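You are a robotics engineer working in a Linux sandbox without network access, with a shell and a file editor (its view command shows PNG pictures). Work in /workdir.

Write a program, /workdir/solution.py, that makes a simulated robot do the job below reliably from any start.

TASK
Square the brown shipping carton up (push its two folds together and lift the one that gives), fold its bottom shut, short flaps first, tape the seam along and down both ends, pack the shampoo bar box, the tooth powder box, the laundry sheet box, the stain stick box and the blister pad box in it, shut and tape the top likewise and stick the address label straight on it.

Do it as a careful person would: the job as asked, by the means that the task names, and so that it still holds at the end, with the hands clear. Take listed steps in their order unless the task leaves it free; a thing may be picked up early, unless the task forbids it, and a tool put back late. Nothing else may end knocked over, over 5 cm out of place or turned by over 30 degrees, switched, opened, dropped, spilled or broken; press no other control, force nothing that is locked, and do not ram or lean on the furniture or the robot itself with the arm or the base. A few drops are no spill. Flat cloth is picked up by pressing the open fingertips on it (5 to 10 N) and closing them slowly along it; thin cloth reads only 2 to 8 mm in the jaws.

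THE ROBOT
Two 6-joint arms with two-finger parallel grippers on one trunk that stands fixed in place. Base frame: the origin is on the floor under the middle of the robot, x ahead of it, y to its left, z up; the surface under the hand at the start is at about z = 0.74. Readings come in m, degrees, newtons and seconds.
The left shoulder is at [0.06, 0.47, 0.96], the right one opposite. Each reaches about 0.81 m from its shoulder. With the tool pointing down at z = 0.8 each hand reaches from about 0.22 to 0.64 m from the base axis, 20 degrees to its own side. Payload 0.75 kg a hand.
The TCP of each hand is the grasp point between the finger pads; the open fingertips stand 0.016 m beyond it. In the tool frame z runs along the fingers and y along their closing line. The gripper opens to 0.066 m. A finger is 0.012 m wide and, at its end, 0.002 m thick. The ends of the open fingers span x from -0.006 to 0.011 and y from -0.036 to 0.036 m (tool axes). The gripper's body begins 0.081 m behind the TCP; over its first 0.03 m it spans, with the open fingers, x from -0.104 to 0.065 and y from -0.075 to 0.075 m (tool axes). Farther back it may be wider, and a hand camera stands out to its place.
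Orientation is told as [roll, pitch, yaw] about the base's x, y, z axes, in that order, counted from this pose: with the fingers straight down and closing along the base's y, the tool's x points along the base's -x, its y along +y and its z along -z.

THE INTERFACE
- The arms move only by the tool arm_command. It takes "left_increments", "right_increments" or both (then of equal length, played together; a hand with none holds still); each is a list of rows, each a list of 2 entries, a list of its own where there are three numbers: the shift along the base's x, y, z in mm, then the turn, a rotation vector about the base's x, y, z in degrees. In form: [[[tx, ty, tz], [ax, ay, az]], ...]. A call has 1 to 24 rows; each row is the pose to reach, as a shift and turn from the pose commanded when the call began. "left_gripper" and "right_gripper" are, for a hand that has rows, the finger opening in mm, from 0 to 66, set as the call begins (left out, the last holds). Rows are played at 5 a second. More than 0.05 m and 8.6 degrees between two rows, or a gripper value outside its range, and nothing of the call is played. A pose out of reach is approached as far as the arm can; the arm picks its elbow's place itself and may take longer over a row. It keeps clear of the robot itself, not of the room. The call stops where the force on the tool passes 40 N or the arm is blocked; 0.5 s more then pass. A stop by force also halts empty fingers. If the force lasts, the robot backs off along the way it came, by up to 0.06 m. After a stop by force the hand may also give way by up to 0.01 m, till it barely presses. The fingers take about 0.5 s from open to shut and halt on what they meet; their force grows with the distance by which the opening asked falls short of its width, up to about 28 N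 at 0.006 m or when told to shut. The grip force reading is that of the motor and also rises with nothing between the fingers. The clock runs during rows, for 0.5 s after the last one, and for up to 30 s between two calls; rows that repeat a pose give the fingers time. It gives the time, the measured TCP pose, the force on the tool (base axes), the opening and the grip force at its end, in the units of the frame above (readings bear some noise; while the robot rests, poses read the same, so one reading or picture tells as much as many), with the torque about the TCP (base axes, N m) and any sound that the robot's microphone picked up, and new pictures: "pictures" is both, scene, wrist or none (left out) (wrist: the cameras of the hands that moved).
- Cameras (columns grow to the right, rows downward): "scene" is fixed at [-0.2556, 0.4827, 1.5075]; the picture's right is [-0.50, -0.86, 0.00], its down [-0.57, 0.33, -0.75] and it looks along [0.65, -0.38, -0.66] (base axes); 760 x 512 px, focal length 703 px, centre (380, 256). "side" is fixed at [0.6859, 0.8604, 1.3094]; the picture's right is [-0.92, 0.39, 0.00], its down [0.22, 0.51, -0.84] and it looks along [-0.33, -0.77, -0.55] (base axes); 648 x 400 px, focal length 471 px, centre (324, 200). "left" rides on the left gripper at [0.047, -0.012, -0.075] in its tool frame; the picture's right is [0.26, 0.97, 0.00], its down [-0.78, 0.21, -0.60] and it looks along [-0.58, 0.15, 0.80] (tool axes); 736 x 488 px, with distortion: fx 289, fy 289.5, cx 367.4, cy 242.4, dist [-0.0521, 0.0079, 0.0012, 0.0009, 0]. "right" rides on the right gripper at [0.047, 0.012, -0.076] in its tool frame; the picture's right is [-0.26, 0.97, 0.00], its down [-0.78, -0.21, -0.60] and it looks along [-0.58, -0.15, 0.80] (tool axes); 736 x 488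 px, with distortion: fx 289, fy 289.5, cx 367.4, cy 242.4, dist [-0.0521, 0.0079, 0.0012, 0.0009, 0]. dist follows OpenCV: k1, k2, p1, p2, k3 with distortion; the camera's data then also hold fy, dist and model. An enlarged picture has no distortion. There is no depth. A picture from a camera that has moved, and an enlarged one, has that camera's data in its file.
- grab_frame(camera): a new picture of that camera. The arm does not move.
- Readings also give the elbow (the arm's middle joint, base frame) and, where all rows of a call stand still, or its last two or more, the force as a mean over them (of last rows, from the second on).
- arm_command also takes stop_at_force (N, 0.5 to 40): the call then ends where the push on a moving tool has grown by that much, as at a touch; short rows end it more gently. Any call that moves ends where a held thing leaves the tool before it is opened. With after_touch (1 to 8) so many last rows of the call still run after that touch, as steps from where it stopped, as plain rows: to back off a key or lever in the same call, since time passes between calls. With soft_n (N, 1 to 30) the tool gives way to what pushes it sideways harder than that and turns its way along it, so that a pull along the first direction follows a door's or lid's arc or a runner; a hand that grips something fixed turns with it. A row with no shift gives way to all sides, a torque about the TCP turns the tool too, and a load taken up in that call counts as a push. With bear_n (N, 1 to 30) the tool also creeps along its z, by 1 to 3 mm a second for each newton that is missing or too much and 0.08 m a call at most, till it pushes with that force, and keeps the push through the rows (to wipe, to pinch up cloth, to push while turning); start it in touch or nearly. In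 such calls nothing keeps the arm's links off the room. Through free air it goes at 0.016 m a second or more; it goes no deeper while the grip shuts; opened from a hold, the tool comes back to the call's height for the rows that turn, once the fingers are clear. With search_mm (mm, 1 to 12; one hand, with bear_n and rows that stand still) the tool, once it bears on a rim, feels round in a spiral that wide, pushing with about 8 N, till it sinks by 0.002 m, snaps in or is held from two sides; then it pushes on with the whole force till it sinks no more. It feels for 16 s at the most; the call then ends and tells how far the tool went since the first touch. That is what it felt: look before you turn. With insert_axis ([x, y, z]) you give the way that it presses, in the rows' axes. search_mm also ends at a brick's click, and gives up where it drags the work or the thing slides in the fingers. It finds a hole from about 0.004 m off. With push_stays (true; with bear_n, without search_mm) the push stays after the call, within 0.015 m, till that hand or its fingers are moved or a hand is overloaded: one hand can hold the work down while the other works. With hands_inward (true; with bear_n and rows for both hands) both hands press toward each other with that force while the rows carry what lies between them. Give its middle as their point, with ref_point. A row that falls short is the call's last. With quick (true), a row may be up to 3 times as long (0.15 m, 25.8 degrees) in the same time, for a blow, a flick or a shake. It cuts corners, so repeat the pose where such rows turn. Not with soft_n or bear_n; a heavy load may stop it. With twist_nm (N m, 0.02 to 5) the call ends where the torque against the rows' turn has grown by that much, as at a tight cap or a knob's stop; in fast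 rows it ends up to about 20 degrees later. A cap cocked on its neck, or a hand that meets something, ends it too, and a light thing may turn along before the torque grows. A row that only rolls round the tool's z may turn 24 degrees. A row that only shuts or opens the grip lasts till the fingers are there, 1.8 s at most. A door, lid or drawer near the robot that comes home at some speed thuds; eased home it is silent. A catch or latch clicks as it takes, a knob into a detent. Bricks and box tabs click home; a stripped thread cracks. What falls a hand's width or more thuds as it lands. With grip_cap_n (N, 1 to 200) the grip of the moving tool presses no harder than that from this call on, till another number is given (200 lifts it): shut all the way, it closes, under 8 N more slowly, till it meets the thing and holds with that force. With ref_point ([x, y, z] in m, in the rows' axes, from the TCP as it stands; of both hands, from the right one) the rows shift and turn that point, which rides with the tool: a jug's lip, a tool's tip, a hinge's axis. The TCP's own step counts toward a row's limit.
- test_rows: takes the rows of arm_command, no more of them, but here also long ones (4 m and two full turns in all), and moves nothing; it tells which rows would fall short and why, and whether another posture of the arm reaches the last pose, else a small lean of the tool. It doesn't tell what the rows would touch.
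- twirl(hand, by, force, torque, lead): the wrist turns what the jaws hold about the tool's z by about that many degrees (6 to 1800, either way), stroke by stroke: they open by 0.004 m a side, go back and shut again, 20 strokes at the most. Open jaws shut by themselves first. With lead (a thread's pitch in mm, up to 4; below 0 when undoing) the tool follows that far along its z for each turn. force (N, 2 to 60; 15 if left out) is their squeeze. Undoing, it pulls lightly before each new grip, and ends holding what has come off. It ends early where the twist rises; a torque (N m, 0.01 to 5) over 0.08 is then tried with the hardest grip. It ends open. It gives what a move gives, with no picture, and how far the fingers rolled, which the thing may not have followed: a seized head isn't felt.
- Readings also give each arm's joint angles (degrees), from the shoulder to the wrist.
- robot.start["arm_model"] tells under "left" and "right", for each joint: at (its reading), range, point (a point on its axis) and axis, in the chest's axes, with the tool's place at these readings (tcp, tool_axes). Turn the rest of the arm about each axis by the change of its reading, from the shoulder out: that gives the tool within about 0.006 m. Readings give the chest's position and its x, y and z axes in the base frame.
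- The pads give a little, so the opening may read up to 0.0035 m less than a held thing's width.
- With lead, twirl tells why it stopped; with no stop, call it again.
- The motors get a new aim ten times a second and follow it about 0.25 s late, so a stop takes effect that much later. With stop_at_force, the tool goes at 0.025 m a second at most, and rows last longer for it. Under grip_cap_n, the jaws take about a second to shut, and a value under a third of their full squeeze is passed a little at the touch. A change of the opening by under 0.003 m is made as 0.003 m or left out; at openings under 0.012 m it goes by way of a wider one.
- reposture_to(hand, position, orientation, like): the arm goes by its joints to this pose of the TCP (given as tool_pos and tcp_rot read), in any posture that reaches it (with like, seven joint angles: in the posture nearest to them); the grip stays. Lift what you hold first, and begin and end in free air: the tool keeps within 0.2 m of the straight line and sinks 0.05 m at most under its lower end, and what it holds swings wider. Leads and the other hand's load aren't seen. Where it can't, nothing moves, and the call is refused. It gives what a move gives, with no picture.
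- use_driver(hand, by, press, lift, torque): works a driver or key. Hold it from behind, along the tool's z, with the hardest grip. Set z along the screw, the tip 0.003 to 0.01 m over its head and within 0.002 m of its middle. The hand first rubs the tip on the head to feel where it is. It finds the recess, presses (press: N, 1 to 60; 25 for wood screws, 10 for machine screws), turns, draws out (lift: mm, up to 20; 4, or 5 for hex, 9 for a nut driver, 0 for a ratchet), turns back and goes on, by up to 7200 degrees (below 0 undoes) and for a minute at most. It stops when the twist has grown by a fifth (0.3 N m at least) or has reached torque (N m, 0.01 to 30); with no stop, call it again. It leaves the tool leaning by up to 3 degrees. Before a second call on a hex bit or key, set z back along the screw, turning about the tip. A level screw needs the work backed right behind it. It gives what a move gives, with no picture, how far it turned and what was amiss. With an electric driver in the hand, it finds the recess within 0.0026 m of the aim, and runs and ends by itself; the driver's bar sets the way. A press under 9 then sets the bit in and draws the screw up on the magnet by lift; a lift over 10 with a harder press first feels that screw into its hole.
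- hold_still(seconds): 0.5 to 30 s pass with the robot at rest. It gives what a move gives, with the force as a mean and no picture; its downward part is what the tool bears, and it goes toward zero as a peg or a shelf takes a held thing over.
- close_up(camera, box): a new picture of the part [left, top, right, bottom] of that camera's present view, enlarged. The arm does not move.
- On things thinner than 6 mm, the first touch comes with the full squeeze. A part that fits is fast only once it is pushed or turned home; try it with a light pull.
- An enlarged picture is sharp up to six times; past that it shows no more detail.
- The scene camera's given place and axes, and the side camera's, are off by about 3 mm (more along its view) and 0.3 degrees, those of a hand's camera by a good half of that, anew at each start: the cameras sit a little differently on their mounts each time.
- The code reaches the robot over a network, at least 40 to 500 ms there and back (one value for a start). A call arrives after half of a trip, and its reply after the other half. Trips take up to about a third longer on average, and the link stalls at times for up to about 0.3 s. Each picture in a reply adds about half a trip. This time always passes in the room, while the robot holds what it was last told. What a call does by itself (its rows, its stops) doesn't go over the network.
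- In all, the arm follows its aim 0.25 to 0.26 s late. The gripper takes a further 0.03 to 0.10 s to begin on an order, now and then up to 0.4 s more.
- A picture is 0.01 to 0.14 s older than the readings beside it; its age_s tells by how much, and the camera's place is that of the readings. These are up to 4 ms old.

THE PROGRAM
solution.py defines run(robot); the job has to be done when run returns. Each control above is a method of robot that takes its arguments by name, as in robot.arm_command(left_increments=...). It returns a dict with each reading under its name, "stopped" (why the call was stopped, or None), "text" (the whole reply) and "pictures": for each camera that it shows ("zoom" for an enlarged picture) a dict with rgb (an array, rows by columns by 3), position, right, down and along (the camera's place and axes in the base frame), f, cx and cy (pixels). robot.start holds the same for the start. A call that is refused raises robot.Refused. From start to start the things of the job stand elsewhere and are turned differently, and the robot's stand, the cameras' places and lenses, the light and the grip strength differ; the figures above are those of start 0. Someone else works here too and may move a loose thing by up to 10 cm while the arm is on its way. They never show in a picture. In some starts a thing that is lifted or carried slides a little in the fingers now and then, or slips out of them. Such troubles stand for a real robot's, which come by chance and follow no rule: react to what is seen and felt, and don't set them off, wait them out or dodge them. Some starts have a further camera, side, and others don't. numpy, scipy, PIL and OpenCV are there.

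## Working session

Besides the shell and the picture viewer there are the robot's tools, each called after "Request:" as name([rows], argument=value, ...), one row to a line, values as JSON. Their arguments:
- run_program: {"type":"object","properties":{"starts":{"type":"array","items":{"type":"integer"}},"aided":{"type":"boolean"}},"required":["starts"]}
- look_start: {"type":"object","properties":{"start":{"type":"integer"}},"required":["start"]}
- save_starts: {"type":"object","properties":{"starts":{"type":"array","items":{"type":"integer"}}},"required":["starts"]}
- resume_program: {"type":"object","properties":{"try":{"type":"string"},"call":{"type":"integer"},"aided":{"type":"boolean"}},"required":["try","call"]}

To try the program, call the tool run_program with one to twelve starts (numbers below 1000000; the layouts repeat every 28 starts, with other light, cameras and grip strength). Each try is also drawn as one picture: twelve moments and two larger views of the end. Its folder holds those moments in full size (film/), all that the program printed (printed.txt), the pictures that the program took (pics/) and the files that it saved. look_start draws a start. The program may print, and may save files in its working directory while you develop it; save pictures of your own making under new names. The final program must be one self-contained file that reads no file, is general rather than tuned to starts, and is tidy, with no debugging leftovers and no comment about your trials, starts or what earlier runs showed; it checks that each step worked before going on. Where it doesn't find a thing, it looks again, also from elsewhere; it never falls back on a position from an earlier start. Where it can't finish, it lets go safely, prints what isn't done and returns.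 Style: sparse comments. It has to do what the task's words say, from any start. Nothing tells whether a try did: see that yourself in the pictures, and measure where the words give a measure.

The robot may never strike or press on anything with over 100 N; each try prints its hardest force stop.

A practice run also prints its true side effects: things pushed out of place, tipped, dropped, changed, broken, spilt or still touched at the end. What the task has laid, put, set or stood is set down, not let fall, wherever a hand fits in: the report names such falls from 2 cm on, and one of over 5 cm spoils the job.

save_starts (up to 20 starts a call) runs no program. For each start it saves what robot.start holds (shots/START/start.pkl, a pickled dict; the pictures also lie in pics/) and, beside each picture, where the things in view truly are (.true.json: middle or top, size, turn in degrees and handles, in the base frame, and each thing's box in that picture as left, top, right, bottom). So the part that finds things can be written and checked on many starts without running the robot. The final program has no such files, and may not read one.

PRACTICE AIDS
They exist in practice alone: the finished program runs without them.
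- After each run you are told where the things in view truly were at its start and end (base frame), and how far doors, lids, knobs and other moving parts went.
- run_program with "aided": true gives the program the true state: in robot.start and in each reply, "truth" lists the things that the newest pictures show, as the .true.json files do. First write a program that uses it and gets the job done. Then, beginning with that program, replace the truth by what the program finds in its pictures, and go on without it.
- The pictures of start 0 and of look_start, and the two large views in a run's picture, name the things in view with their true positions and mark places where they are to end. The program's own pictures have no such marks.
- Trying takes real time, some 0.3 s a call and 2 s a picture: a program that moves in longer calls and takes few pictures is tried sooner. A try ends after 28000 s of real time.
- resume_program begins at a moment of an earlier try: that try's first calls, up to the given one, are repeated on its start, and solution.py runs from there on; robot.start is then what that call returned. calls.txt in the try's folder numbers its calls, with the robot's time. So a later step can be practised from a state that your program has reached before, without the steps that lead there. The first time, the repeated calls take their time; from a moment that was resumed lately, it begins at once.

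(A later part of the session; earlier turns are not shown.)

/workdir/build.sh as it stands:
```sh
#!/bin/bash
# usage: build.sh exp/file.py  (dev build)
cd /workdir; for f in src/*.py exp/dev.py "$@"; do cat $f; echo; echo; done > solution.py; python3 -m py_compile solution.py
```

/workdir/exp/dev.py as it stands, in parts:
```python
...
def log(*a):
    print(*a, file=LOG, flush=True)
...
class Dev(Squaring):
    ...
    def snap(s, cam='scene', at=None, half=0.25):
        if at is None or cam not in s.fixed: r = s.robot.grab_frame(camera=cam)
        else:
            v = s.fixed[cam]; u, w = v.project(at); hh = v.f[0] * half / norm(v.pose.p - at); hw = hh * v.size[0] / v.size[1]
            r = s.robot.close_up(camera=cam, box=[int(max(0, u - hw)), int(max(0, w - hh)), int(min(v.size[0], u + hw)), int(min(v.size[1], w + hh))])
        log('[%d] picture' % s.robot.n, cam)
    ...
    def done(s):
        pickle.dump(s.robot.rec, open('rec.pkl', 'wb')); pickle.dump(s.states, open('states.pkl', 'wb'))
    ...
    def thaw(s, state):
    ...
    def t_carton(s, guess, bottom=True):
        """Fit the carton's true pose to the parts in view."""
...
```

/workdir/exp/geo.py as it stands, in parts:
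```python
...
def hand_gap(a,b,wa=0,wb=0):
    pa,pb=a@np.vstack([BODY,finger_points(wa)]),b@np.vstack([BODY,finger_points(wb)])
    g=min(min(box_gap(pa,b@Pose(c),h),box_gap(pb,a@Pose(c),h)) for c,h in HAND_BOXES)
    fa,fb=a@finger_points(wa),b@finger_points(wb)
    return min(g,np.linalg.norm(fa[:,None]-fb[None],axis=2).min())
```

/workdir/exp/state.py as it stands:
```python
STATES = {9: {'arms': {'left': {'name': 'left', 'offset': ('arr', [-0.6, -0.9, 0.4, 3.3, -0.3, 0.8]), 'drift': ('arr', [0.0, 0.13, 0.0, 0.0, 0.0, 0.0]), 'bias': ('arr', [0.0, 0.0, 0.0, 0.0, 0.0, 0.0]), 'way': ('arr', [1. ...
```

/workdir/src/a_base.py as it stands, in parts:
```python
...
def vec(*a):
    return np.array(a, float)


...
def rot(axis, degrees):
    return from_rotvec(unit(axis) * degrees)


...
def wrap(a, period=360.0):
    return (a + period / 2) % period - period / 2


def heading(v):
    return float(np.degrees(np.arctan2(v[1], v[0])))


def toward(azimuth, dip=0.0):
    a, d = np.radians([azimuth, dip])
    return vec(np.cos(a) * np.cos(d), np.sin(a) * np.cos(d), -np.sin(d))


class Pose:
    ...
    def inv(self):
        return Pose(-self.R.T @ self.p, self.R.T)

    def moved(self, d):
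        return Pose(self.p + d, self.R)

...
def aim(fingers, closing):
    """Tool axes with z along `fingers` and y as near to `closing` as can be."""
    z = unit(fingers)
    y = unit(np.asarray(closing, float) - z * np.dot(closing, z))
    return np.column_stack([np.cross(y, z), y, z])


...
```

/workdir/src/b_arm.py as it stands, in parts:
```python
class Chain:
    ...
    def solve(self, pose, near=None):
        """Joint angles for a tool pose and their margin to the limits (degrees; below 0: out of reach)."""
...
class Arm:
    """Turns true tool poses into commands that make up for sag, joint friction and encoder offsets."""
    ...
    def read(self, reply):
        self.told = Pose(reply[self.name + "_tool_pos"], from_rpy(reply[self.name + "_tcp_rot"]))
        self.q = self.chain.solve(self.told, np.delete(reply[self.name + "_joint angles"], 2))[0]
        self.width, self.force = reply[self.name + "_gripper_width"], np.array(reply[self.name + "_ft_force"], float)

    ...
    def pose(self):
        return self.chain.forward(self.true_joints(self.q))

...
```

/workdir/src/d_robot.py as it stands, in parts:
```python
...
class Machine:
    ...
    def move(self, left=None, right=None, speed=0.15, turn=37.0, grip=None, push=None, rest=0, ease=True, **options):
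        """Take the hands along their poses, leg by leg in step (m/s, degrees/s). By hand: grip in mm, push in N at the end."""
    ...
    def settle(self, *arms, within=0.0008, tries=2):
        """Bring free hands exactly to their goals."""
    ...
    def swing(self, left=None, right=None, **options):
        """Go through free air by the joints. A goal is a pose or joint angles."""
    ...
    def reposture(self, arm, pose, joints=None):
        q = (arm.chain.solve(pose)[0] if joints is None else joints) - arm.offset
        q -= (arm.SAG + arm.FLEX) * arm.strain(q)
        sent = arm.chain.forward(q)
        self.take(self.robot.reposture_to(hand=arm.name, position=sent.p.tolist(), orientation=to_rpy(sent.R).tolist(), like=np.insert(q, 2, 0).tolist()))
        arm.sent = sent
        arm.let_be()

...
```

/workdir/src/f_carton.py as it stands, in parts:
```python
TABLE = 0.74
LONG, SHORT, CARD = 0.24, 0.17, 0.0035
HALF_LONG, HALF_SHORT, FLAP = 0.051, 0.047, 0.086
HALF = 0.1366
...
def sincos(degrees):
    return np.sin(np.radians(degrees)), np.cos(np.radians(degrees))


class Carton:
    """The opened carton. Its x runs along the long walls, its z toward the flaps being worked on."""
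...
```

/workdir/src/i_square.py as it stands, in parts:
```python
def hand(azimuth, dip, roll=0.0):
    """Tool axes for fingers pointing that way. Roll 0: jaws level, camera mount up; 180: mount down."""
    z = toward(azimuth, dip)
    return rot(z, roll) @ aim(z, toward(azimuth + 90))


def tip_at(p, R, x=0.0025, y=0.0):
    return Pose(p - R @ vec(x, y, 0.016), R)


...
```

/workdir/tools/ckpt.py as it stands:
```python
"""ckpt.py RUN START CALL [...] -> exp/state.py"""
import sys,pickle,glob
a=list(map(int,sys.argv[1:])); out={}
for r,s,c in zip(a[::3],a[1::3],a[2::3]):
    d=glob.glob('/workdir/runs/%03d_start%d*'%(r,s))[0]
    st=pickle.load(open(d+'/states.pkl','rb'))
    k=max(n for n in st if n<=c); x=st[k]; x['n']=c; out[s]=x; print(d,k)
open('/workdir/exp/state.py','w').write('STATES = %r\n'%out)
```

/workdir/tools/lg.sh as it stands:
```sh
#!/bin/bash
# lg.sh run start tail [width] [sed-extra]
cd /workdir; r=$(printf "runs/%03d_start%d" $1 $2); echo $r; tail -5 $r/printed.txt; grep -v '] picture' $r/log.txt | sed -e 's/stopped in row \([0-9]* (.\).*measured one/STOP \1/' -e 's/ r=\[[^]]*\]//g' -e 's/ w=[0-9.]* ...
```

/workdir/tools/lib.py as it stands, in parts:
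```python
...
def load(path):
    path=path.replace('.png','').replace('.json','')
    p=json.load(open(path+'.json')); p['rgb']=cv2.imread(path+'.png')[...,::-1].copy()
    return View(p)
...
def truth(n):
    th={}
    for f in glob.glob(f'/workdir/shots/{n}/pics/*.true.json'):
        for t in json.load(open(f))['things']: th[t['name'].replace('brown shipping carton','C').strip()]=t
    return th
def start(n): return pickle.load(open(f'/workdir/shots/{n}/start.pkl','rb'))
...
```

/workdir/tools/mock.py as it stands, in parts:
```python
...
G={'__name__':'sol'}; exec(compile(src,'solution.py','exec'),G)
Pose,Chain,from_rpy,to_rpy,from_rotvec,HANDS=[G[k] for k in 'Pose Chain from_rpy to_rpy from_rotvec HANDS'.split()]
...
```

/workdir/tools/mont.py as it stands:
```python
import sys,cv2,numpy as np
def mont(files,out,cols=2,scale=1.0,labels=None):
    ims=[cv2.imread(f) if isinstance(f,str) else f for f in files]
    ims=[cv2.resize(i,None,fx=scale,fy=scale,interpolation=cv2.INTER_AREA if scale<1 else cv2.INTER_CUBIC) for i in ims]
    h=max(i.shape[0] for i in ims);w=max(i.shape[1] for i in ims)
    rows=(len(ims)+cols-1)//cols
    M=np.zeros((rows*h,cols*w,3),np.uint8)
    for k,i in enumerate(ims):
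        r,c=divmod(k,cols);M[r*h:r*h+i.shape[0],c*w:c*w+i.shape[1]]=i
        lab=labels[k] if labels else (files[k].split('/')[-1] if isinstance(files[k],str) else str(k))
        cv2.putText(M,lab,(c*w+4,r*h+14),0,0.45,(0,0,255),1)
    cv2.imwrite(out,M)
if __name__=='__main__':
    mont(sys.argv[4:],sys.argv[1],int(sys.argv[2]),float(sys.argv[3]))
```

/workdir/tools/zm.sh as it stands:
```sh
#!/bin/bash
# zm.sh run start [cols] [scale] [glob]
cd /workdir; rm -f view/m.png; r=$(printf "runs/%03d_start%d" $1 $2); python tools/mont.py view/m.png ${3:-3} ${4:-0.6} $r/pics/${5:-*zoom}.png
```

```bash
cd /workdir && sed -i 's/,95)/,86)/g; s/95-a\/4/86-a\/5/; s/T(-0.06,0.06,86)/T(-0.05,0.03,78)/' exp/e17.py && ./build.sh exp/state.py exp/geo.py exp/e17.py && python tools/mock.py 9
```

```text
call 4 row 17 right ['limit 0 q=[ 38.  38.  14.  -2.  93. -26.]']
call 12 row 7 right ['limit 0 q=[ 38.  41.  13.   6.  94. -21.]']
call 14 row 0 right ['limit 0 q=[ 39.  39.  13.   5.  94. -21.]']
start 9 calls 20 t 32
```

Request:
resume_program(try="029_start9", call=115, aided=true)

```text
start 9: the program ran to its end; ended at 213 s after 22 calls; force stops 0; side effects: wj carton back bottom is still touched; wj carton front bottom is still touched; wj gun is still touched; picture: runs/030_start9/film.png
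truly, at the start (base frame, m): brown shipping carton middle [0.447, 0.091, 0.742], turned -94.0 degrees; shampoo bar box middle [0.374, 0.376, 0.757], turned -178.0 degrees; brown shipping carton inside top [0.402, 0.095, 0.828], turned -94.0 degrees; tooth powder box middle [0.51, 0.356, 0.758], turned -23.0 degrees; laundry sheet box middle [0.598, 0.466, 0.755], turned 5.0 degrees; stain stick box middle [0.545, 0.561, 0.756], turned -170.0 degrees; blister pad box middle [0.732, 0.308, 0.753], turned -6.0 degrees; address label middle [0.538, -0.456, 0.815], turned -97.0 degrees; brown shipping carton back bottom flap middle [0.34, -0.071, 0.752], turned to 0.0 degrees (shut 90.0, open 0.0); brown shipping carton right bottom flap middle [0.341, -0.106, 0.745], turned to -0.0 degrees (shut 90.0, open 0.0); brown shipping carton front bottom flap middle [0.353, 0.098, 0.742], turned to 0.0 degrees (shut 90.0, open 0.0); brown shipping carton back wall middle [0.434, -0.078, 0.752], turned to 178.0 degrees (shut 90.0, open 0.0); brown shipping carton left bottom flap middle [0.36, 0.133, 0.749], turned to 0.0 degrees (shut 90.0, open 0.0); brown shipping carton left wall middle [0.449, 0.126, 0.749], turned to 2.0 degrees (shut 90.0, open 0.0); brown shipping carton back top flap middle [0.527, -0.085, 0.752], turned to 0.0 degrees (shut 90.0, open 0.0); brown shipping carton front top flap middle [0.54, 0.084, 0.742], turned to 0.0 degrees (shut 90.0, open 0.0)
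truly, at the end (base frame, m): brown shipping carton middle [0.351, -0.095, 0.876], turned -32.0 degrees; shampoo bar box middle [0.374, 0.376, 0.757], turned -178.0 degrees; brown shipping carton inside top [0.397, -0.021, 0.921], turned -32.0 degrees; tooth powder box middle [0.51, 0.356, 0.758], turned -23.0 degrees; laundry sheet box middle [0.598, 0.466, 0.755], turned 5.0 degrees; stain stick box middle [0.545, 0.561, 0.756], turned -170.0 degrees; blister pad box middle [0.732, 0.308, 0.753], turned -6.0 degrees; address label middle [0.538, -0.456, 0.815], turned -97.0 degrees; brown shipping carton left bottom flap middle [0.331, 0.021, 0.923], turned to 90.0 degrees (shut 90.0, open 0.0); brown shipping carton left wall middle [0.294, 0.044, 0.876], turned to 90.0 degrees (shut 90.0, open 0.0); red tape gun middle [0.433, -0.049, 1.121], turned -32.0 degrees; brown shipping carton front bottom flap middle [0.374, -0.058, 0.927], turned to 90.3 degrees (shut 90.0, open 0.0); brown shipping carton back bottom flap middle [0.421, 0.016, 0.927], turned to 90.2 degrees (shut 90.0, open 0.0); brown shipping carton back wall middle [0.444, 0.052, 0.876], turned to 90.0 degrees (shut 90.0, open 0.0); brown shipping carton left top flap middle [0.294, 0.044, 0.787], turned to -0.0 degrees (shut 90.0, open 0.0); brown shipping carton right bottom flap middle [0.464, -0.063, 0.923], turned to 90.0 degrees (shut 90.0, open 0.0)
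truly, parts that move: brown shipping carton back bottom flap turns from 90 (shut) to 0 (open) degrees: 0 at the start, 0 to 90.3 on the way, 90.2 at the end; brown shipping carton right bottom flap turns from 90 (shut) to 0 (open) degrees: -0 at the start, -0 to 90 on the way, 90 at the end; brown shipping carton front bottom flap turns from 90 (shut) to 0 (open) degrees: 0 at the start, 0 to 90.3 on the way, 90.3 at the end; brown shipping carton back wall turns from 90 (shut) to 0 (open) degrees: 178 at the start, 89.8 to 178 on the way, 90 at the end; brown shipping carton left bottom flap turns from 90 (shut) to 0 (open) degrees: 0 at the start, 0 to 90 on the way, 90 at the end; brown shipping carton left wall turns from 90 (shut) to 0 (open) degrees: 2 at the start, 2 to 90.2 on the way, 90 at the end; brown shipping carton back top flap turns from 90 (shut) to 0 (open) degrees: 0 at the start, 0 to 2.3 on the way, 0.2 at the end; brown shipping carton front top flap turns from 90 (shut) to 0 (open) degrees: 0 at the start, 0 to 1.7 on the way, 1.7 at the end
```

```bash
cd /workdir && tools/lg.sh 30 9 24 260 "s/# bbf.*C=/C=/"; tools/zm.sh 30 9 4 0.6
```

```text
runs/030_start9
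carton [395.2, -21.7, 876.3] yaw -32.6 z [-0.01 -0. 1. ] th 89.7 parts 9 res 1.7 bbf=77.1 fbf=74.8 ftf=1.7 lbf=89.0 lw=89.7 rbf=89.0 C=[348, -95, 877]/-33/90
[120] hold t=187.9 | l [316 24 950] d=[0.2 0.6 5.1] F=[2 -3 9] C=[351 -94 876]/-32/90
[121] t=192.5 | r [521 -113 1172] d=[-1.7 1.8 -2.3] F=[-3 0 -4] C=[351 -94 876]/-32/90
[122] beside t=194.0 | r [547 -120 1106] d=[0.2 0.0 1.0] F=[0 1 -1] C=[351 -94 876]/-32/90
[123] t=194.8 | r [546 -122 1103] d=[-0.8 -1.1 -1.9] F=[18 10 4] C=[351 -94 876]/-32/90
gun {'name': 'red tape gun', 'centre': [0.566, -0.135, 1.031], 'size': [0.307, 0.125, 0.058], 'yaw': -33.0, 'tilt': 90, 'foot_top_z': [0.871, 1.19], 'handles': [[0.543, -0.121, 1.122]]}
[125] touch t=196.9 | r [522 -105 1103] d=[-1.0 0.1 -2.5] F=[17 12 4] C=[351 -94 876]/-32/90
[126] press t=198.8 | r [514 -97 1105] d=[-8.9 8.3 -0.3] F=[14 9 3] C=[345 -93 879]/-32/89
gun {'name': 'red tape gun', 'centre': [0.535, -0.109, 1.032], 'size': [0.307, 0.125, 0.058], 'yaw': -29.0, 'tilt': 90, 'foot_top_z': [0.873, 1.192], 'handles': [[0.511, -0.095, 1.123]]}
[129] up t=201.9 | r [513 -94 1150] d=[-9.9 11.6 -0.3] F=[-5 -4 -8] C=[343 -93 879]/-32/89
gun {'name': 'red tape gun', 'centre': [0.532, -0.107, 1.076], 'size': [0.307, 0.125, 0.058], 'yaw': -29.0, 'tilt': 90, 'foot_top_z': [0.916, 1.235], 'handles': [[0.508, -0.093, 1.167]]}
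[131] edge t=207.2 | r [456 -61 1147] d=[0.2 1.1 -10.1] F=[13 13 4] C=[351 -95 876]/-32/90
gun {'name': 'red tape gun', 'centre': [0.494, -0.087, 1.084], 'size': [0.307, 0.125, 0.058], 'yaw': -35.0, 'tilt': 89, 'foot_top_z': [0.918, 1.25], 'handles': [[0.449, -0.057, 1.162]]}
[133] top t=210.7 | r [393 -23 1147] d=[-1.2 -0.1 -4.3] F=[0 0 0] C=[351 -95 876]/-32/90
gun {'name': 'red tape gun', 'centre': [0.437, -0.053, 1.088], 'size': [0.307, 0.125, 0.058], 'yaw': -34.0, 'tilt': 89, 'foot_top_z': [0.924, 1.253], 'handles': [[0.385, -0.018, 1.16]]}
[135] raise t=212.8 | r [389 -20 1178] d=[-1.0 0.3 -1.4] F=[-6 -12 -12] C=[351 -95 876]/-32/90
gun {'name': 'red tape gun', 'centre': [0.433, -0.049, 1.121], 'size': [0.307, 0.125, 0.058], 'yaw': -32.0, 'tilt': 90, 'foot_top_z': [0.957, 1.285], 'handles': [[0.381, -0.016, 1.194]]}
```

View /workdir/view/m.png

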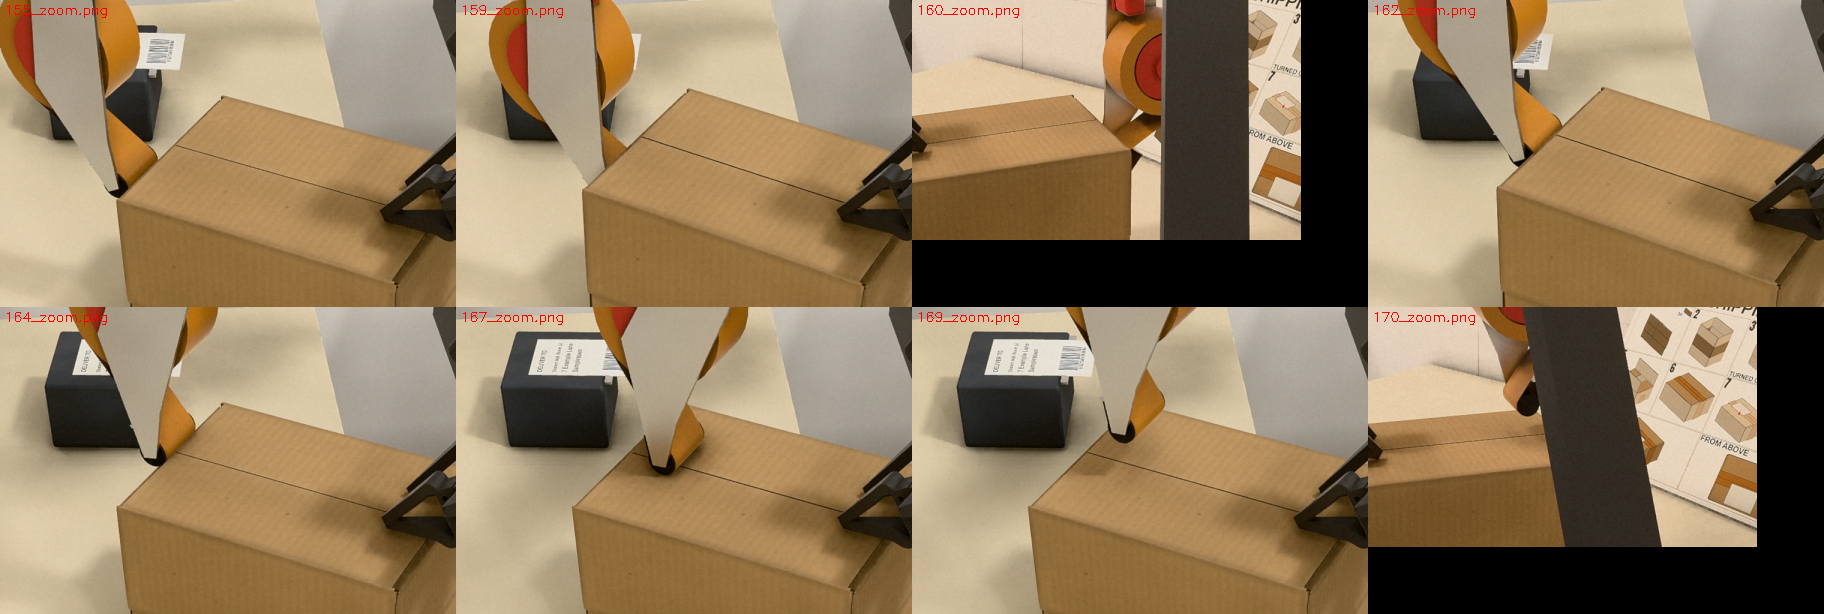

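```bash
cd /workdir && ls runs/030_start9/pics | tail -30 | tr '\n' ' '; ls runs/029_start9/pics | grep right | tr '\n' ' '; python - <<'EOF'
import cv2,glob,numpy as np
a=cv2.imread('/workdir/runs/030_start9/pics/170_zoom.png'); b=cv2.imread('/workdir/runs/030_start9/pics/169_zoom.png'); c=cv2.imread('/workdir/runs/029_start9/pics/127_zoom.png'); e=cv2.imread('/workdir/runs/029_start9/pics/156_zoom.png')
print(a.shape,b.shape)
f=lambda im,x,y,w,h,k: cv2.resize(im[y:y+h,x:x+w],(480,480),interpolation=cv2.INTER_CUBIC)
cv2.imwrite('/workdir/view/m.png',np.hstack([f(a,170,40,200,200,2),f(b,270,40,240,240,2),f(c,10,130,200,200,3),f(e,220,100,220,220,2)]))
EOF
```

```text
147_scene.json 147_scene.png 148_side.json 148_side.png 149_scene.json 149_scene.png 150_side.json 150_side.png 155_zoom.json 155_zoom.png 159_zoom.json 159_zoom.png 160_zoom.json 160_zoom.png 162_zoom.json 162_zoom.png 164_zoom.json 164_zoom.png 167_zoom.json 167_zoom.png 169_zoom.json 169_zoom.png 170_zoom.json 170_zoom.png 133_right.json 133_right.png (400, 648, 3) (512, 760, 3)
```

View /workdir/view/m.png

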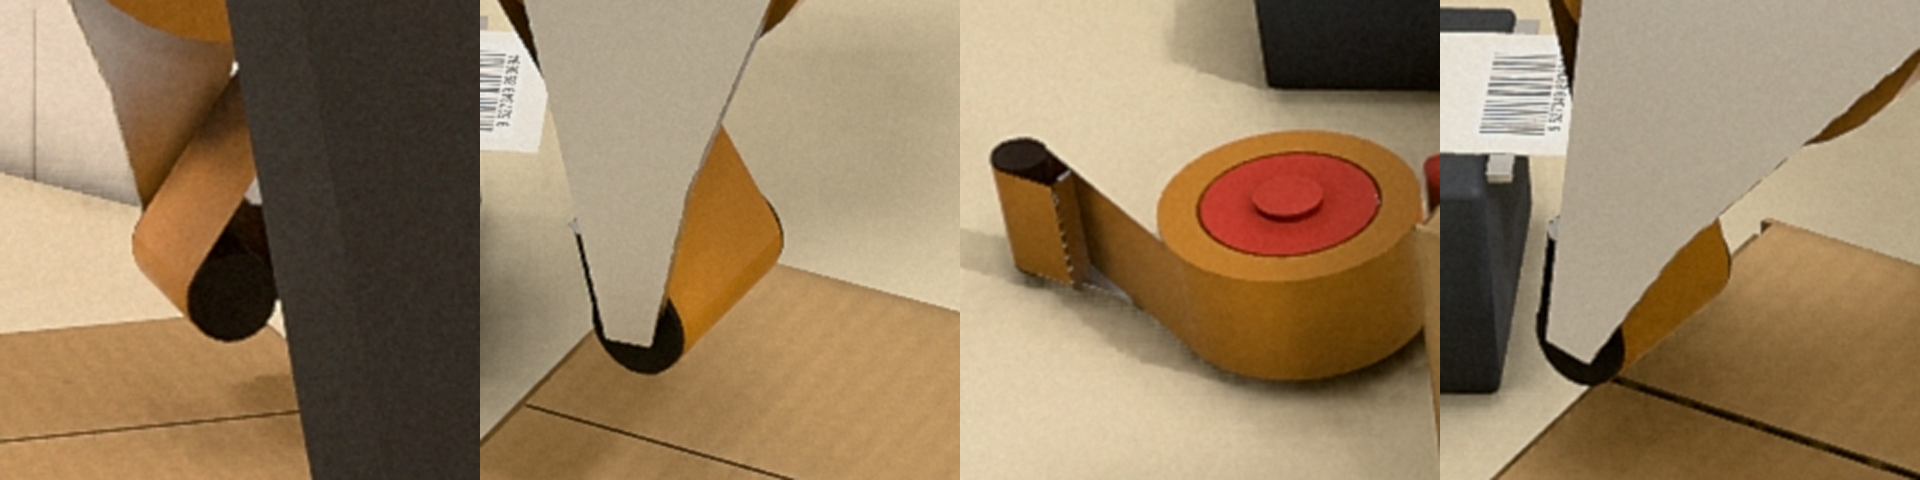

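```bash
cd /workdir && python tools/ckpt.py 30 9 137 && cat > exp/gun.py <<'EOF'
ROLLER=vec(0.1415,-0.0505,0)
def gun_at(p,s,pitch):
    t=toward(s); R=np.column_stack([-Z,-t,np.cross(Z,t)]); R=rot(np.cross(Z,t),90-pitch)@R
    return Pose(p-R@ROLLER,R)
def t_gun(d,o,t):
    g=d.truth.get('red tape gun')
    if d.mock or not g: return ''
    c=np.array(g['centre'])+d.err[0]; h=np.array(g['handles'][0])-g['centre']; tt=-toward(g['yaw']); tt*=np.sign(tt@t)
    p=np.degrees(np.arctan2(h[2],h@tt))+9.9; G=gun_at(vec(0,0,0),heading(tt),p); r=c-G.p
    n=np.cross(Z,t); r=r+n*np.sin(np.radians(g['tilt']-90))*0
    return 'roller u=%.1f h=%.1f lat=%.1f pitch=%.0f yaw=%.0f tilt=%d'%((r-o)@t*1000,(r-o)[2]*1000,(r-o)@n*1000,p,wrap(heading(tt)-heading(t)),g['tilt'])
EOF
cat > exp/e18.py <<'EOF'
def run(robot):
    d=Dev(robot); d.err=(vec(-0.0036,-0.0026,0),0); L,Rt=d.left,d.right
    try:
        if not d.mock: d.thaw(STATES[9])
        c=d.t_carton(Carton(Pose([0.396,-0.024,TABLE+HALF],rot(Z,-33)),90)); e=c.pose.R[:,0]
        g=Pose([-0.075,-0.019,-0.003],aim(vec(np.cos(np.radians(31)),0,-np.sin(np.radians(31))),-Y))
        s=heading(-e); t=toward(s); o=c.pose@vec(0.12+CARD,0,HALF_LONG+0.002)
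        T=lambda u,h,pitch: gun_at(o+u*t+h*Z,s,pitch)@g
        if d.mock: d.reposture(Rt,T(0.055,0.04,62))
        Rt.point=g.inv()@ROLLER
        def look():
            d.snap('scene',o+0.09*t+0.0*Z,0.13); log(t_gun(d,o,t))
        d.move(right=[T(0.02,0.03,70),T(0.02,0.012,70)],speed=0.04); look()
        d.move(push={'right':-12*Z},rest=3,tag='press'); look()
        d.move(right=T(0.07,0.012,70),speed=0.03,tag='roll'); look()
        d.move(L.goal.moved(0.03*Z+0.03*t),push={'left':0}); d.move(L.goal.moved(0.15*Y+0.03*Z))
        d.move(right=T(0.12,0.012,40),speed=0.03,turn=15,push={'right':-7*Z},tag='roll'); look()
        d.move(right=T(0.17,0.012,15),speed=0.03,turn=15,push={'right':-7*Z},tag='roll'); look()
        d.move(right=T(0.10,0.012,15),speed=0.03,turn=15,tag='back'); look()
        d.move(right=T(0.05,0.012,60),speed=0.03,turn=15,tag='back'); look()
        d.move(right=T(0.05,0.09,60),speed=0.03,push={'right':0},tag='raise'); look()
    finally: d.done()
EOF
./build.sh exp/state.py exp/geo.py exp/gun.py exp/e18.py && python tools/mock.py 9
```

```text
/workdir/runs/030_start9 135
call 20 row 10 right ['limit 0 q=[ 64.  36.  13. -30.  96. -14.]']
start 9 calls 21 t 42
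```

Request:
resume_program(try="030_start9", call=137, aided=true)

```text
start 9: the program ran to its end; ended at 255 s after 24 calls; force stops 0; side effects: wj gun is still touched; picture: runs/031_start9/film.png
truly, at the start (base frame, m): brown shipping carton middle [0.447, 0.091, 0.742], turned -94.0 degrees; shampoo bar box middle [0.374, 0.376, 0.757], turned -178.0 degrees; brown shipping carton inside top [0.402, 0.095, 0.828], turned -94.0 degrees; tooth powder box middle [0.51, 0.356, 0.758], turned -23.0 degrees; laundry sheet box middle [0.598, 0.466, 0.755], turned 5.0 degrees; stain stick box middle [0.545, 0.561, 0.756], turned -170.0 degrees; blister pad box middle [0.732, 0.308, 0.753], turned -6.0 degrees; address label middle [0.538, -0.456, 0.815], turned -97.0 degrees; brown shipping carton back bottom flap middle [0.34, -0.071, 0.752], turned to 0.0 degrees (shut 90.0, open 0.0); brown shipping carton right bottom flap middle [0.341, -0.106, 0.745], turned to -0.0 degrees (shut 90.0, open 0.0); brown shipping carton front bottom flap middle [0.353, 0.098, 0.742], turned to 0.0 degrees (shut 90.0, open 0.0); brown shipping carton back wall middle [0.434, -0.078, 0.752], turned to 178.0 degrees (shut 90.0, open 0.0); brown shipping carton left bottom flap middle [0.36, 0.133, 0.749], turned to 0.0 degrees (shut 90.0, open 0.0); brown shipping carton left wall middle [0.449, 0.126, 0.749], turned to 2.0 degrees (shut 90.0, open 0.0); brown shipping carton back top flap middle [0.527, -0.085, 0.752], turned to 0.0 degrees (shut 90.0, open 0.0); brown shipping carton front top flap middle [0.54, 0.084, 0.742], turned to 0.0 degrees (shut 90.0, open 0.0)
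truly, at the end (base frame, m): brown shipping carton middle [0.35, -0.096, 0.876], turned -32.0 degrees; shampoo bar box middle [0.374, 0.376, 0.757], turned -178.0 degrees; brown shipping carton inside top [0.396, -0.023, 0.921], turned -32.0 degrees; tooth powder box middle [0.51, 0.356, 0.758], turned -23.0 degrees; laundry sheet box middle [0.598, 0.466, 0.755], turned 5.0 degrees; stain stick box middle [0.545, 0.561, 0.756], turned -170.0 degrees; blister pad box middle [0.732, 0.308, 0.753], turned -6.0 degrees; address label middle [0.538, -0.456, 0.815], turned -97.0 degrees; red tape gun middle [0.428, -0.055, 1.159], turned -31.0 degrees; brown shipping carton left bottom flap middle [0.33, 0.019, 0.923], turned to 90.0 degrees (shut 90.0, open 0.0); brown shipping carton left wall middle [0.293, 0.042, 0.876], turned to 90.0 degrees (shut 90.0, open 0.0); brown shipping carton back bottom flap middle [0.42, 0.014, 0.927], turned to 90.2 degrees (shut 90.0, open 0.0); brown shipping carton back wall middle [0.443, 0.051, 0.876], turned to 90.0 degrees (shut 90.0, open 0.0); brown shipping carton left top flap middle [0.293, 0.042, 0.787], turned to -0.0 degrees (shut 90.0, open 0.0); brown shipping carton front bottom flap middle [0.373, -0.06, 0.927], turned to 90.1 degrees (shut 90.0, open 0.0); brown shipping carton back top flap middle [0.442, 0.05, 0.783], turned to 0.4 degrees (shut 90.0, open 0.0)
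truly, parts that move: brown shipping carton back bottom flap turns from 90 (shut) to 0 (open) degrees: 0 at the start, 0 to 90.3 on the way, 90.2 at the end; brown shipping carton right bottom flap turns from 90 (shut) to 0 (open) degrees: -0 at the start, -0 to 90 on the way, 90 at the end; brown shipping carton front bottom flap turns from 90 (shut) to 0 (open) degrees: 0 at the start, 0 to 90.3 on the way, 90.1 at the end; brown shipping carton back wall turns from 90 (shut) to 0 (open) degrees: 178 at the start, 89.8 to 178 on the way, 90 at the end; brown shipping carton left bottom flap turns from 90 (shut) to 0 (open) degrees: 0 at the start, 0 to 90 on the way, 90 at the end; brown shipping carton left wall turns from 90 (shut) to 0 (open) degrees: 2 at the start, 2 to 90.2 on the way, 90 at the end; brown shipping carton back top flap turns from 90 (shut) to 0 (open) degrees: 0 at the start, 0 to 0.4 on the way, 0.4 at the end; brown shipping carton front top flap turns from 90 (shut) to 0 (open) degrees: 0 at the start, 0 to 0 on the way, 0 at the end
```

```bash
cd /workdir && tools/lg.sh 31 9 24 260 "s/# bbf.*C=/C=/"; tools/zm.sh 31 9 4 0.6
```

```text
runs/031_start9
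carton [397.3, -21.1, 875.1] yaw -32.3 z [ 0.01 -0. 1. ] th 90.0 parts 9 res 1.7 bbf=90.2 fbf=90.3 ftf=1.7 lbf=90.0 lw=90.0 rbf=90.0 C=[351, -95, 876]/-32/90
[142] t=217.1 | r [443 -54 1156] d=[-2.0 -1.0 2.6] F=[10 14 7] C=[351 -95 876]/-32/90
roller u=23.3 h=13.5 lat=2.8 pitch=70 yaw=1 tilt=90
[144] press t=219.7 | r [441 -52 1161] d=[-4.2 0.4 7.3] F=[2 4 14] C=[350 -96 876]/-32/90 || heard: rip
roller u=24.9 h=13.5 lat=2.6 pitch=69 yaw=1 tilt=90
[146] roll t=222.6 | r [408 -31 1156] d=[4.6 -5.1 2.5] F=[5 4 7] C=[350 -97 876]/-32/90 || heard: rip
roller u=47.3 h=13.4 lat=3.8 pitch=64 yaw=-1 tilt=89
[148] t=224.4 | l [290 40 976] d=[-0.6 0.5 0.8] F=[2 -7 -3] C=[350 -97 876]/-32/90
[149] t=226.5 | l [290 190 1007] d=[-0.7 -0.1 1.3] F=[3 -6 0] C=[350 -97 876]/-32/90
[151] roll t=233.5 | r [274 55 1099] d=[-1.9 0.4 -4.0] F=[0 -13 -5] C=[350 -97 876]/-32/90
roller u=114.4 h=13.6 lat=5.7 pitch=35 yaw=-1 tilt=90
[153] roll t=239.0 | r [186 111 1022] d=[-0.4 0.1 -4.1] F=[2 -17 -2] C=[350 -97 876]/-32/90
roller u=168.0 h=14.9 lat=6.9 pitch=11 yaw=-1 tilt=90
[155] back t=242.5 | r [244 73 1019] d=[-1.6 -0.4 -7.2] F=[-1 17 -3] C=[350 -97 876]/-32/90 || heard: snap rip
roller u=98.4 h=14.3 lat=7.2 pitch=11 yaw=-1 tilt=90
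[158] back t=251.3 | r [387 -17 1141] d=[-2.4 0.1 -1.5] F=[-6 -10 -5] C=[350 -96 876]/-32/90 || heard: rip
roller u=40.0 h=14.0 lat=5.5 pitch=55 yaw=-2 tilt=90
[160] raise t=255.0 | r [386 -24 1219] d=[-3.8 -6.6 -1.7] F=[2 5 -5] C=[350 -96 876]/-32/90
roller u=51.7 h=87.1 lat=11.2 pitch=60 yaw=2 tilt=91
```

View /workdir/view/m.png

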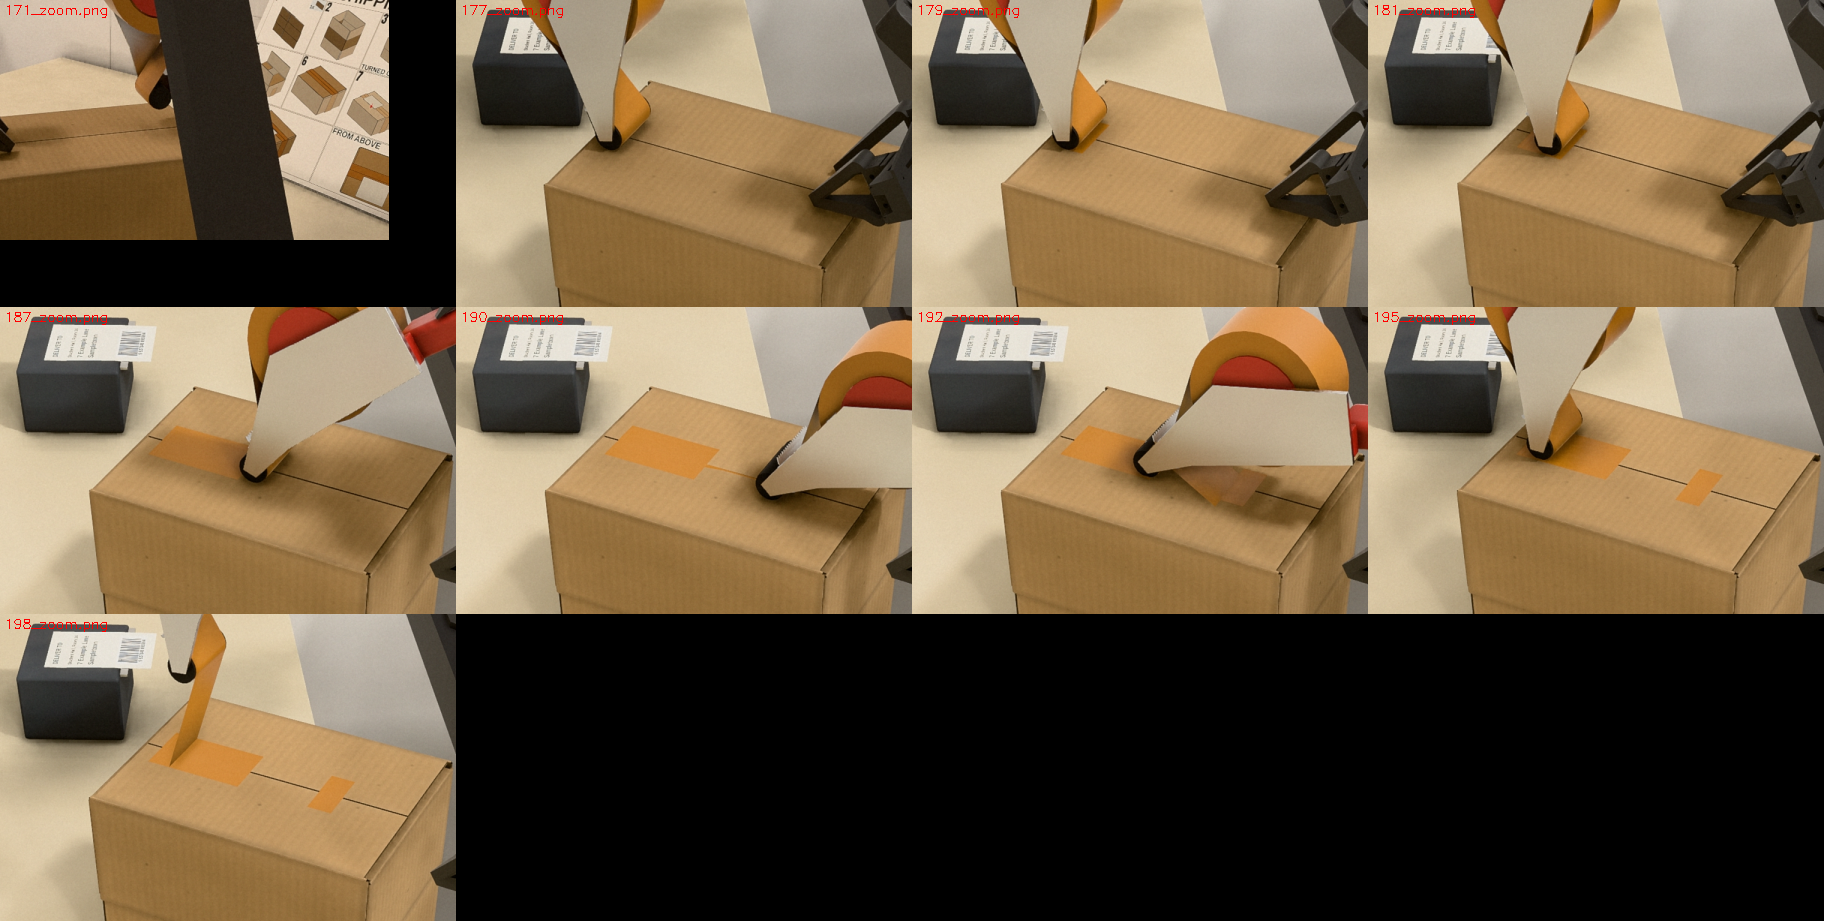

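```bash
cd /workdir && grep -o "\[1[45][0-9]\] [a-z]* \| w=[0-9.]* q=[^]]*]" runs/031_start9/log.txt | tr '\n' ' ' | cut -c1-900; echo; python tools/ckpt.py 31 9 161 && cat > exp/e19.py <<'EOF'
def run(robot):
    d=Dev(robot); d.err=(vec(-0.0036,-0.0026,0),0); L,Rt=d.left,d.right
    try:
        if not d.mock: d.thaw(STATES[9])
        c=d.t_carton(Carton(Pose([0.396,-0.024,TABLE+HALF],rot(Z,-32)),90)); e=c.pose.R[:,0]
        g=Pose([-0.075,-0.019,-0.003],aim(vec(np.cos(np.radians(31)),0,-np.sin(np.radians(31))),-Y))
        s=heading(-e); t=toward(s); o=c.pose@vec(0.12+CARD,0,HALF_LONG+0.003)
        T=lambda u,h,pitch: gun_at(o+u*t+h*Z,s,pitch)@g
        if d.mock: d.reposture(Rt,T(0.05,0.09,60)); d.reposture(L,Pose([0.29,0.19,1.007],hand(-32,33,0)))
        Rt.point=g.inv()@ROLLER; L.point=vec(0.0075,0,0.016)
        def look(u=0.12):
            d.snap('scene',o+u*t,0.13); log(t_gun(d,o,t))
        hold=lambda h: tip_at(c.pose@vec(0,0.058,HALF_LONG+CARD+h),hand(-105,42,0),0.0075)
        for h in(0.1,0.115,0.14): d.move(right=T(0.05,h,45),speed=0.03,tag='lift'); log(t_gun(d,o,t))
        d.swing(hold(0.03),grip={'left':40}); d.move(hold(0),speed=0.04); d.move(push={'left':-14*Z},tag='hold')
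        D=vec(-0.015,-0.07,0); d.move(hold(0).moved(D),speed=0.04,tag='drag')
        c=d.t_carton(Carton(c.pose.moved(D),90)); e=c.pose.R[:,0]; s=heading(-e); t=toward(s); o=c.pose@vec(0.12+CARD,0,HALF_LONG+0.003)
        d.move(right=[T(-0.05,0.05,70),T(-0.04,-0.065,97)],tag='beside'); d.settle(Rt,tries=1)
        d.move(right=T(-0.012,-0.065,97),speed=0.03,tag='touch'); log(t_gun(d,o,t))
        for f in(3,5,7): d.move(push={'right':f*t},rest=2,tag='press %d'%f); log(t_gun(d,o,t))
        for h in(-0.045,-0.025,-0.005): d.move(right=T(-0.012,h,97),speed=0.03,tag='up'); log(t_gun(d,o,t))
        d.snap('side',o,0.13)
        d.move(right=[T(-0.012*sincos(a)[1],0.012*sincos(a)[0],97-a/6) for a in(30,60,90)],push={'right':-12*Z+2*t},speed=0.02,tag='edge'); look(0.05)
        d.move(right=T(0.08,0.012,68),speed=0.04,tag='top'); log(t_gun(d,o,t))
        d.move(right=T(0.16,0.012,55),speed=0.04,tag='top'); look()
        d.move(right=T(0.24,0.012,42),speed=0.04,tag='top'); look(0.2)
        d.move(right=[T(0.247+0.012*sincos(a)[0],0.012*sincos(a)[1],42-a/7) for a in(30,60,90)],push={'right':-7*t-2*Z},speed=0.02,tag='edge'); look(0.24)
        for h in(-0.03,-0.05,-0.07): d.move(right=T(0.259,h,28),speed=0.03,tag='down'); log(t_gun(d,o,t))
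        look(0.24)
        d.move(right=T(0.28,-0.065,28),speed=0.03,push={'right':0},tag='off'); look(0.24)
        d.move(right=T(0.30,0.06,45),speed=0.05,tag='away'); look(0.24)
    finally: d.done()
EOF
./build.sh exp/state.py exp/geo.py exp/gun.py exp/e19.py && python tools/mock.py 9; python - <<'EOF'
exec(open('/workdir/tools/lib.py').read()); exec(open('/workdir/exp/geo.py').read()); exec(open('/workdir/exp/gun.py').read())
rec=pickle.load(open('/workdir/runs/029_start9/rec.pkl','rb'))
for n,k,r in rec[-12:]:
    if n=='arm_command':
        P=[Pose(r[h+'_tool_pos'],from_rpy(r[h+'_tcp_rot'])) for h in HANDS]; print('gap at stop',hand_gap(*P,0.066,0.022))
c=Carton(Pose([0.38,-0.09,TABLE+HALF],rot(Z,-32)),90); e=c.pose.R[:,0]
g=Pose([-0.075,-0.019,-0.003],aim(vec(np.cos(np.radians(31)),0,-np.sin(np.radians(31))),-Y))
s=heading(-e); t=toward(s); o=c.pose@vec(0.12+CARD,0,HALF_LONG+0.003)
T=lambda u,h,pitch: gun_at(o+u*t+h*Z,s,pitch)@g
for roll in(0,180,90):
    H=tip_at(c.pose@vec(0,0.058,HALF_LONG+CARD),hand(-105,42,roll),0.0075)
    print(roll,[round(hand_gap(H,T(*a),0.04,0.022),3) for a in((0,.012,82),(.04,.012,75),(.08,.012,68),(.12,.012,60),(.16,.012,55))],Arm('left',start(9)).chain.solve(H))
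EOF
```

```text
[142]    w=21.7 q=[51 24 46 -10 76 -11] [143] picture  [144] press   w=21.7 q=[51 24 46 -10 76 -11] [145] picture  [146] roll   w=22.3 q=[56 23 47 -14 77 -7] [147] picture  [148]    w=44.2 q=[76 8 115 -83 35 101] [149]    w=44.2 q=[64 -21 140 -80 26 90] [151] roll   w=22.5 q=[83 33 51 -50 84 13] [152] picture  [153] roll   w=22.3 q=[95 58 31 -71 96 10] [154] picture  [155] back   w=22.3 q=[90 45 58 -71 88 21] [156] picture  [158] back   w=22.3 q=[63 22 54 -25 74 -1] [159] picture   w=21.7 q=[62 35 14 -24 96 -13] 

/workdir/runs/031_start9 160
call 1 row 0 right ['limit 0 q=[ 64.  34.  13. -29.  97. -15.]']
call 4 row 1 right ['limit 0 q=[ 74.  37.  15. -47.  95. -15.]']
call 5 row 0 right ['limit 0 q=[ 74.  36.  14. -47.  96. -16.]']
call 10 row 0 right ['limit 0 q=[ 70.  33.  13. -42.  96. -18.]']
call 35 row 13 right ['limit 0 q=[101.  48.  14. -61. 108.   4.]']
start 9 calls 36 t 71
gap at stop -0.009187871899595877
gap at stop -0.00981453704821663
gap at stop -0.010907264999970488
gap at stop -0.01169947421826176
0 [np.float64(0.121), np.float64(0.085), np.float64(0.068), np.float64(0.075), np.float64(0.107)] (array([ 42.71,  40.41,  62.83,  48.99,  60.68, -81.25]), np.float64(29.586204291945194))
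180 [np.float64(0.167), np.float64(0.139), np.float64(0.122), np.float64(0.119), np.float64(0.138)] (array([41.74, 40.03, 65.74, 50.19, 59.76, 95.84]), np.float64(29.9738137833844))
90 [np.float64(0.155), np.float64(0.122), np.float64(0.105), np.float64(0.1), np.float64(0.119)] (array([  42.6 ,   38.72,   67.01,   50.09,   59.15, -173.51]), np.float64(1.4862835831229972))
```

```bash
cd /workdir && sed -i 's/T(0.05,h,45)/T(0.04,h,25)/; s/T(0.30,0.06,45)/T(0.30,0.05,22)/; s/hand(-105,42,0),0.0075/hand(-105,42,180),-0.0025/; s/L.point=vec(0.0075/L.point=vec(-0.0025/' exp/e19.py && ./build.sh exp/state.py exp/geo.py exp/gun.py exp/e19.py && python tools/mock.py 9
```

```text
call 1 row 0 right ['limit 0 q=[ 64.  34.  13. -29.  97. -15.]']
call 35 row 5 right ['limit 0 q=[106.  60.  15. -73. 108.   6.]']
start 9 calls 36 t 73
```

Request:
resume_program(try="031_start9", call=161, aided=true)

```text
start 9: the program ran to its end; ended at 328 s after 40 calls; force stops 2, the hardest at 40 N; side effects: wj carton back bottom is still touched; wj gun is still touched; picture: runs/032_start9/film.png
truly, at the start (base frame, m): brown shipping carton middle [0.447, 0.091, 0.742], turned -94.0 degrees; shampoo bar box middle [0.374, 0.376, 0.757], turned -178.0 degrees; brown shipping carton inside top [0.402, 0.095, 0.828], turned -94.0 degrees; tooth powder box middle [0.51, 0.356, 0.758], turned -23.0 degrees; laundry sheet box middle [0.598, 0.466, 0.755], turned 5.0 degrees; stain stick box middle [0.545, 0.561, 0.756], turned -170.0 degrees; blister pad box middle [0.732, 0.308, 0.753], turned -6.0 degrees; address label middle [0.538, -0.456, 0.815], turned -97.0 degrees; brown shipping carton back bottom flap middle [0.34, -0.071, 0.752], turned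 to 0.0 degrees (shut 90.0, open 0.0); brown shipping carton right bottom flap middle [0.341, -0.106, 0.745], turned to -0.0 degrees (shut 90.0, open 0.0); brown shipping carton front bottom flap middle [0.353, 0.098, 0.742], turned to 0.0 degrees (shut 90.0, open 0.0); brown shipping carton back wall middle [0.434, -0.078, 0.752], turned to 178.0 degrees (shut 90.0, open 0.0); brown shipping carton left bottom flap middle [0.36, 0.133, 0.749], turned to 0.0 degrees (shut 90.0, open 0.0); brown shipping carton left wall middle [0.449, 0.126, 0.749], turned to 2.0 degrees (shut 90.0, open 0.0); brown shipping carton back top flap middle [0.527, -0.085, 0.752], turned to 0.0 degrees (shut 90.0, open 0.0); brown shipping carton front top flap middle [0.54, 0.084, 0.742], turned to 0.0 degrees (shut 90.0, open 0.0)
truly, at the end (base frame, m): brown shipping carton middle [0.276, -0.064, 0.876], turned -33.0 degrees; shampoo bar box middle [0.374, 0.376, 0.757], turned -178.0 degrees; brown shipping carton inside top [0.324, 0.009, 0.921], turned -33.0 degrees; tooth powder box middle [0.51, 0.356, 0.758], turned -23.0 degrees; laundry sheet box middle [0.598, 0.466, 0.755], turned 5.0 degrees; stain stick box middle [0.545, 0.561, 0.756], turned -170.0 degrees; blister pad box middle [0.732, 0.308, 0.753], turned -6.0 degrees; address label middle [0.538, -0.456, 0.815], turned -97.0 degrees; brown shipping carton right bottom flap middle [0.39, -0.034, 0.923], turned to 90.0 degrees (shut 90.0, open 0.0); brown shipping carton right wall middle [0.426, -0.058, 0.876], turned to 90.0 degrees (shut 90.0, open 0.0); brown shipping carton back bottom flap middle [0.348, 0.045, 0.927], turned to 90.2 degrees (shut 90.0, open 0.0); red tape gun middle [0.158, 0.03, 1.051],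 turned -43.0 degrees; brown shipping carton front bottom flap middle [0.3, -0.028, 0.927], turned to 90.3 degrees (shut 90.0, open 0.0); brown shipping carton back wall middle [0.371, 0.081, 0.876], turned to 90.0 degrees (shut 90.0, open 0.0); brown shipping carton right top flap middle [0.425, -0.058, 0.787], turned to 1.2 degrees (shut 90.0, open 0.0); brown shipping carton left bottom flap middle [0.258, 0.052, 0.923], turned to 90.0 degrees (shut 90.0, open 0.0)
truly, parts that move: brown shipping carton back bottom flap turns from 90 (shut) to 0 (open) degrees: 0 at the start, 0 to 90.3 on the way, 90.2 at the end; brown shipping carton right bottom flap turns from 90 (shut) to 0 (open) degrees: -0 at the start, -0 to 90 on the way, 90 at the end; brown shipping carton front bottom flap turns from 90 (shut) to 0 (open) degrees: 0 at the start, 0 to 90.3 on the way, 90.3 at the end; brown shipping carton back wall turns from 90 (shut) to 0 (open) degrees: 178 at the start, 90 to 178 on the way, 90 at the end; brown shipping carton left bottom flap turns from 90 (shut) to 0 (open) degrees: 0 at the start, 0 to 90 on the way, 90 at the end; brown shipping carton left wall turns from 90 (shut) to 0 (open) degrees: 2 at the start, 2 to 90 on the way, 90 at the end; brown shipping carton back top flap turns from 90 (shut) to 0 (open) degrees: 0 at the start, -1.1 to 0.4 on the way, -0.1 at the end; brown shipping carton front top flap turns from 90 (shut) to 0 (open) degrees: 0 at the start, 0 to 1.7 on the way, 1.7 at the end
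```

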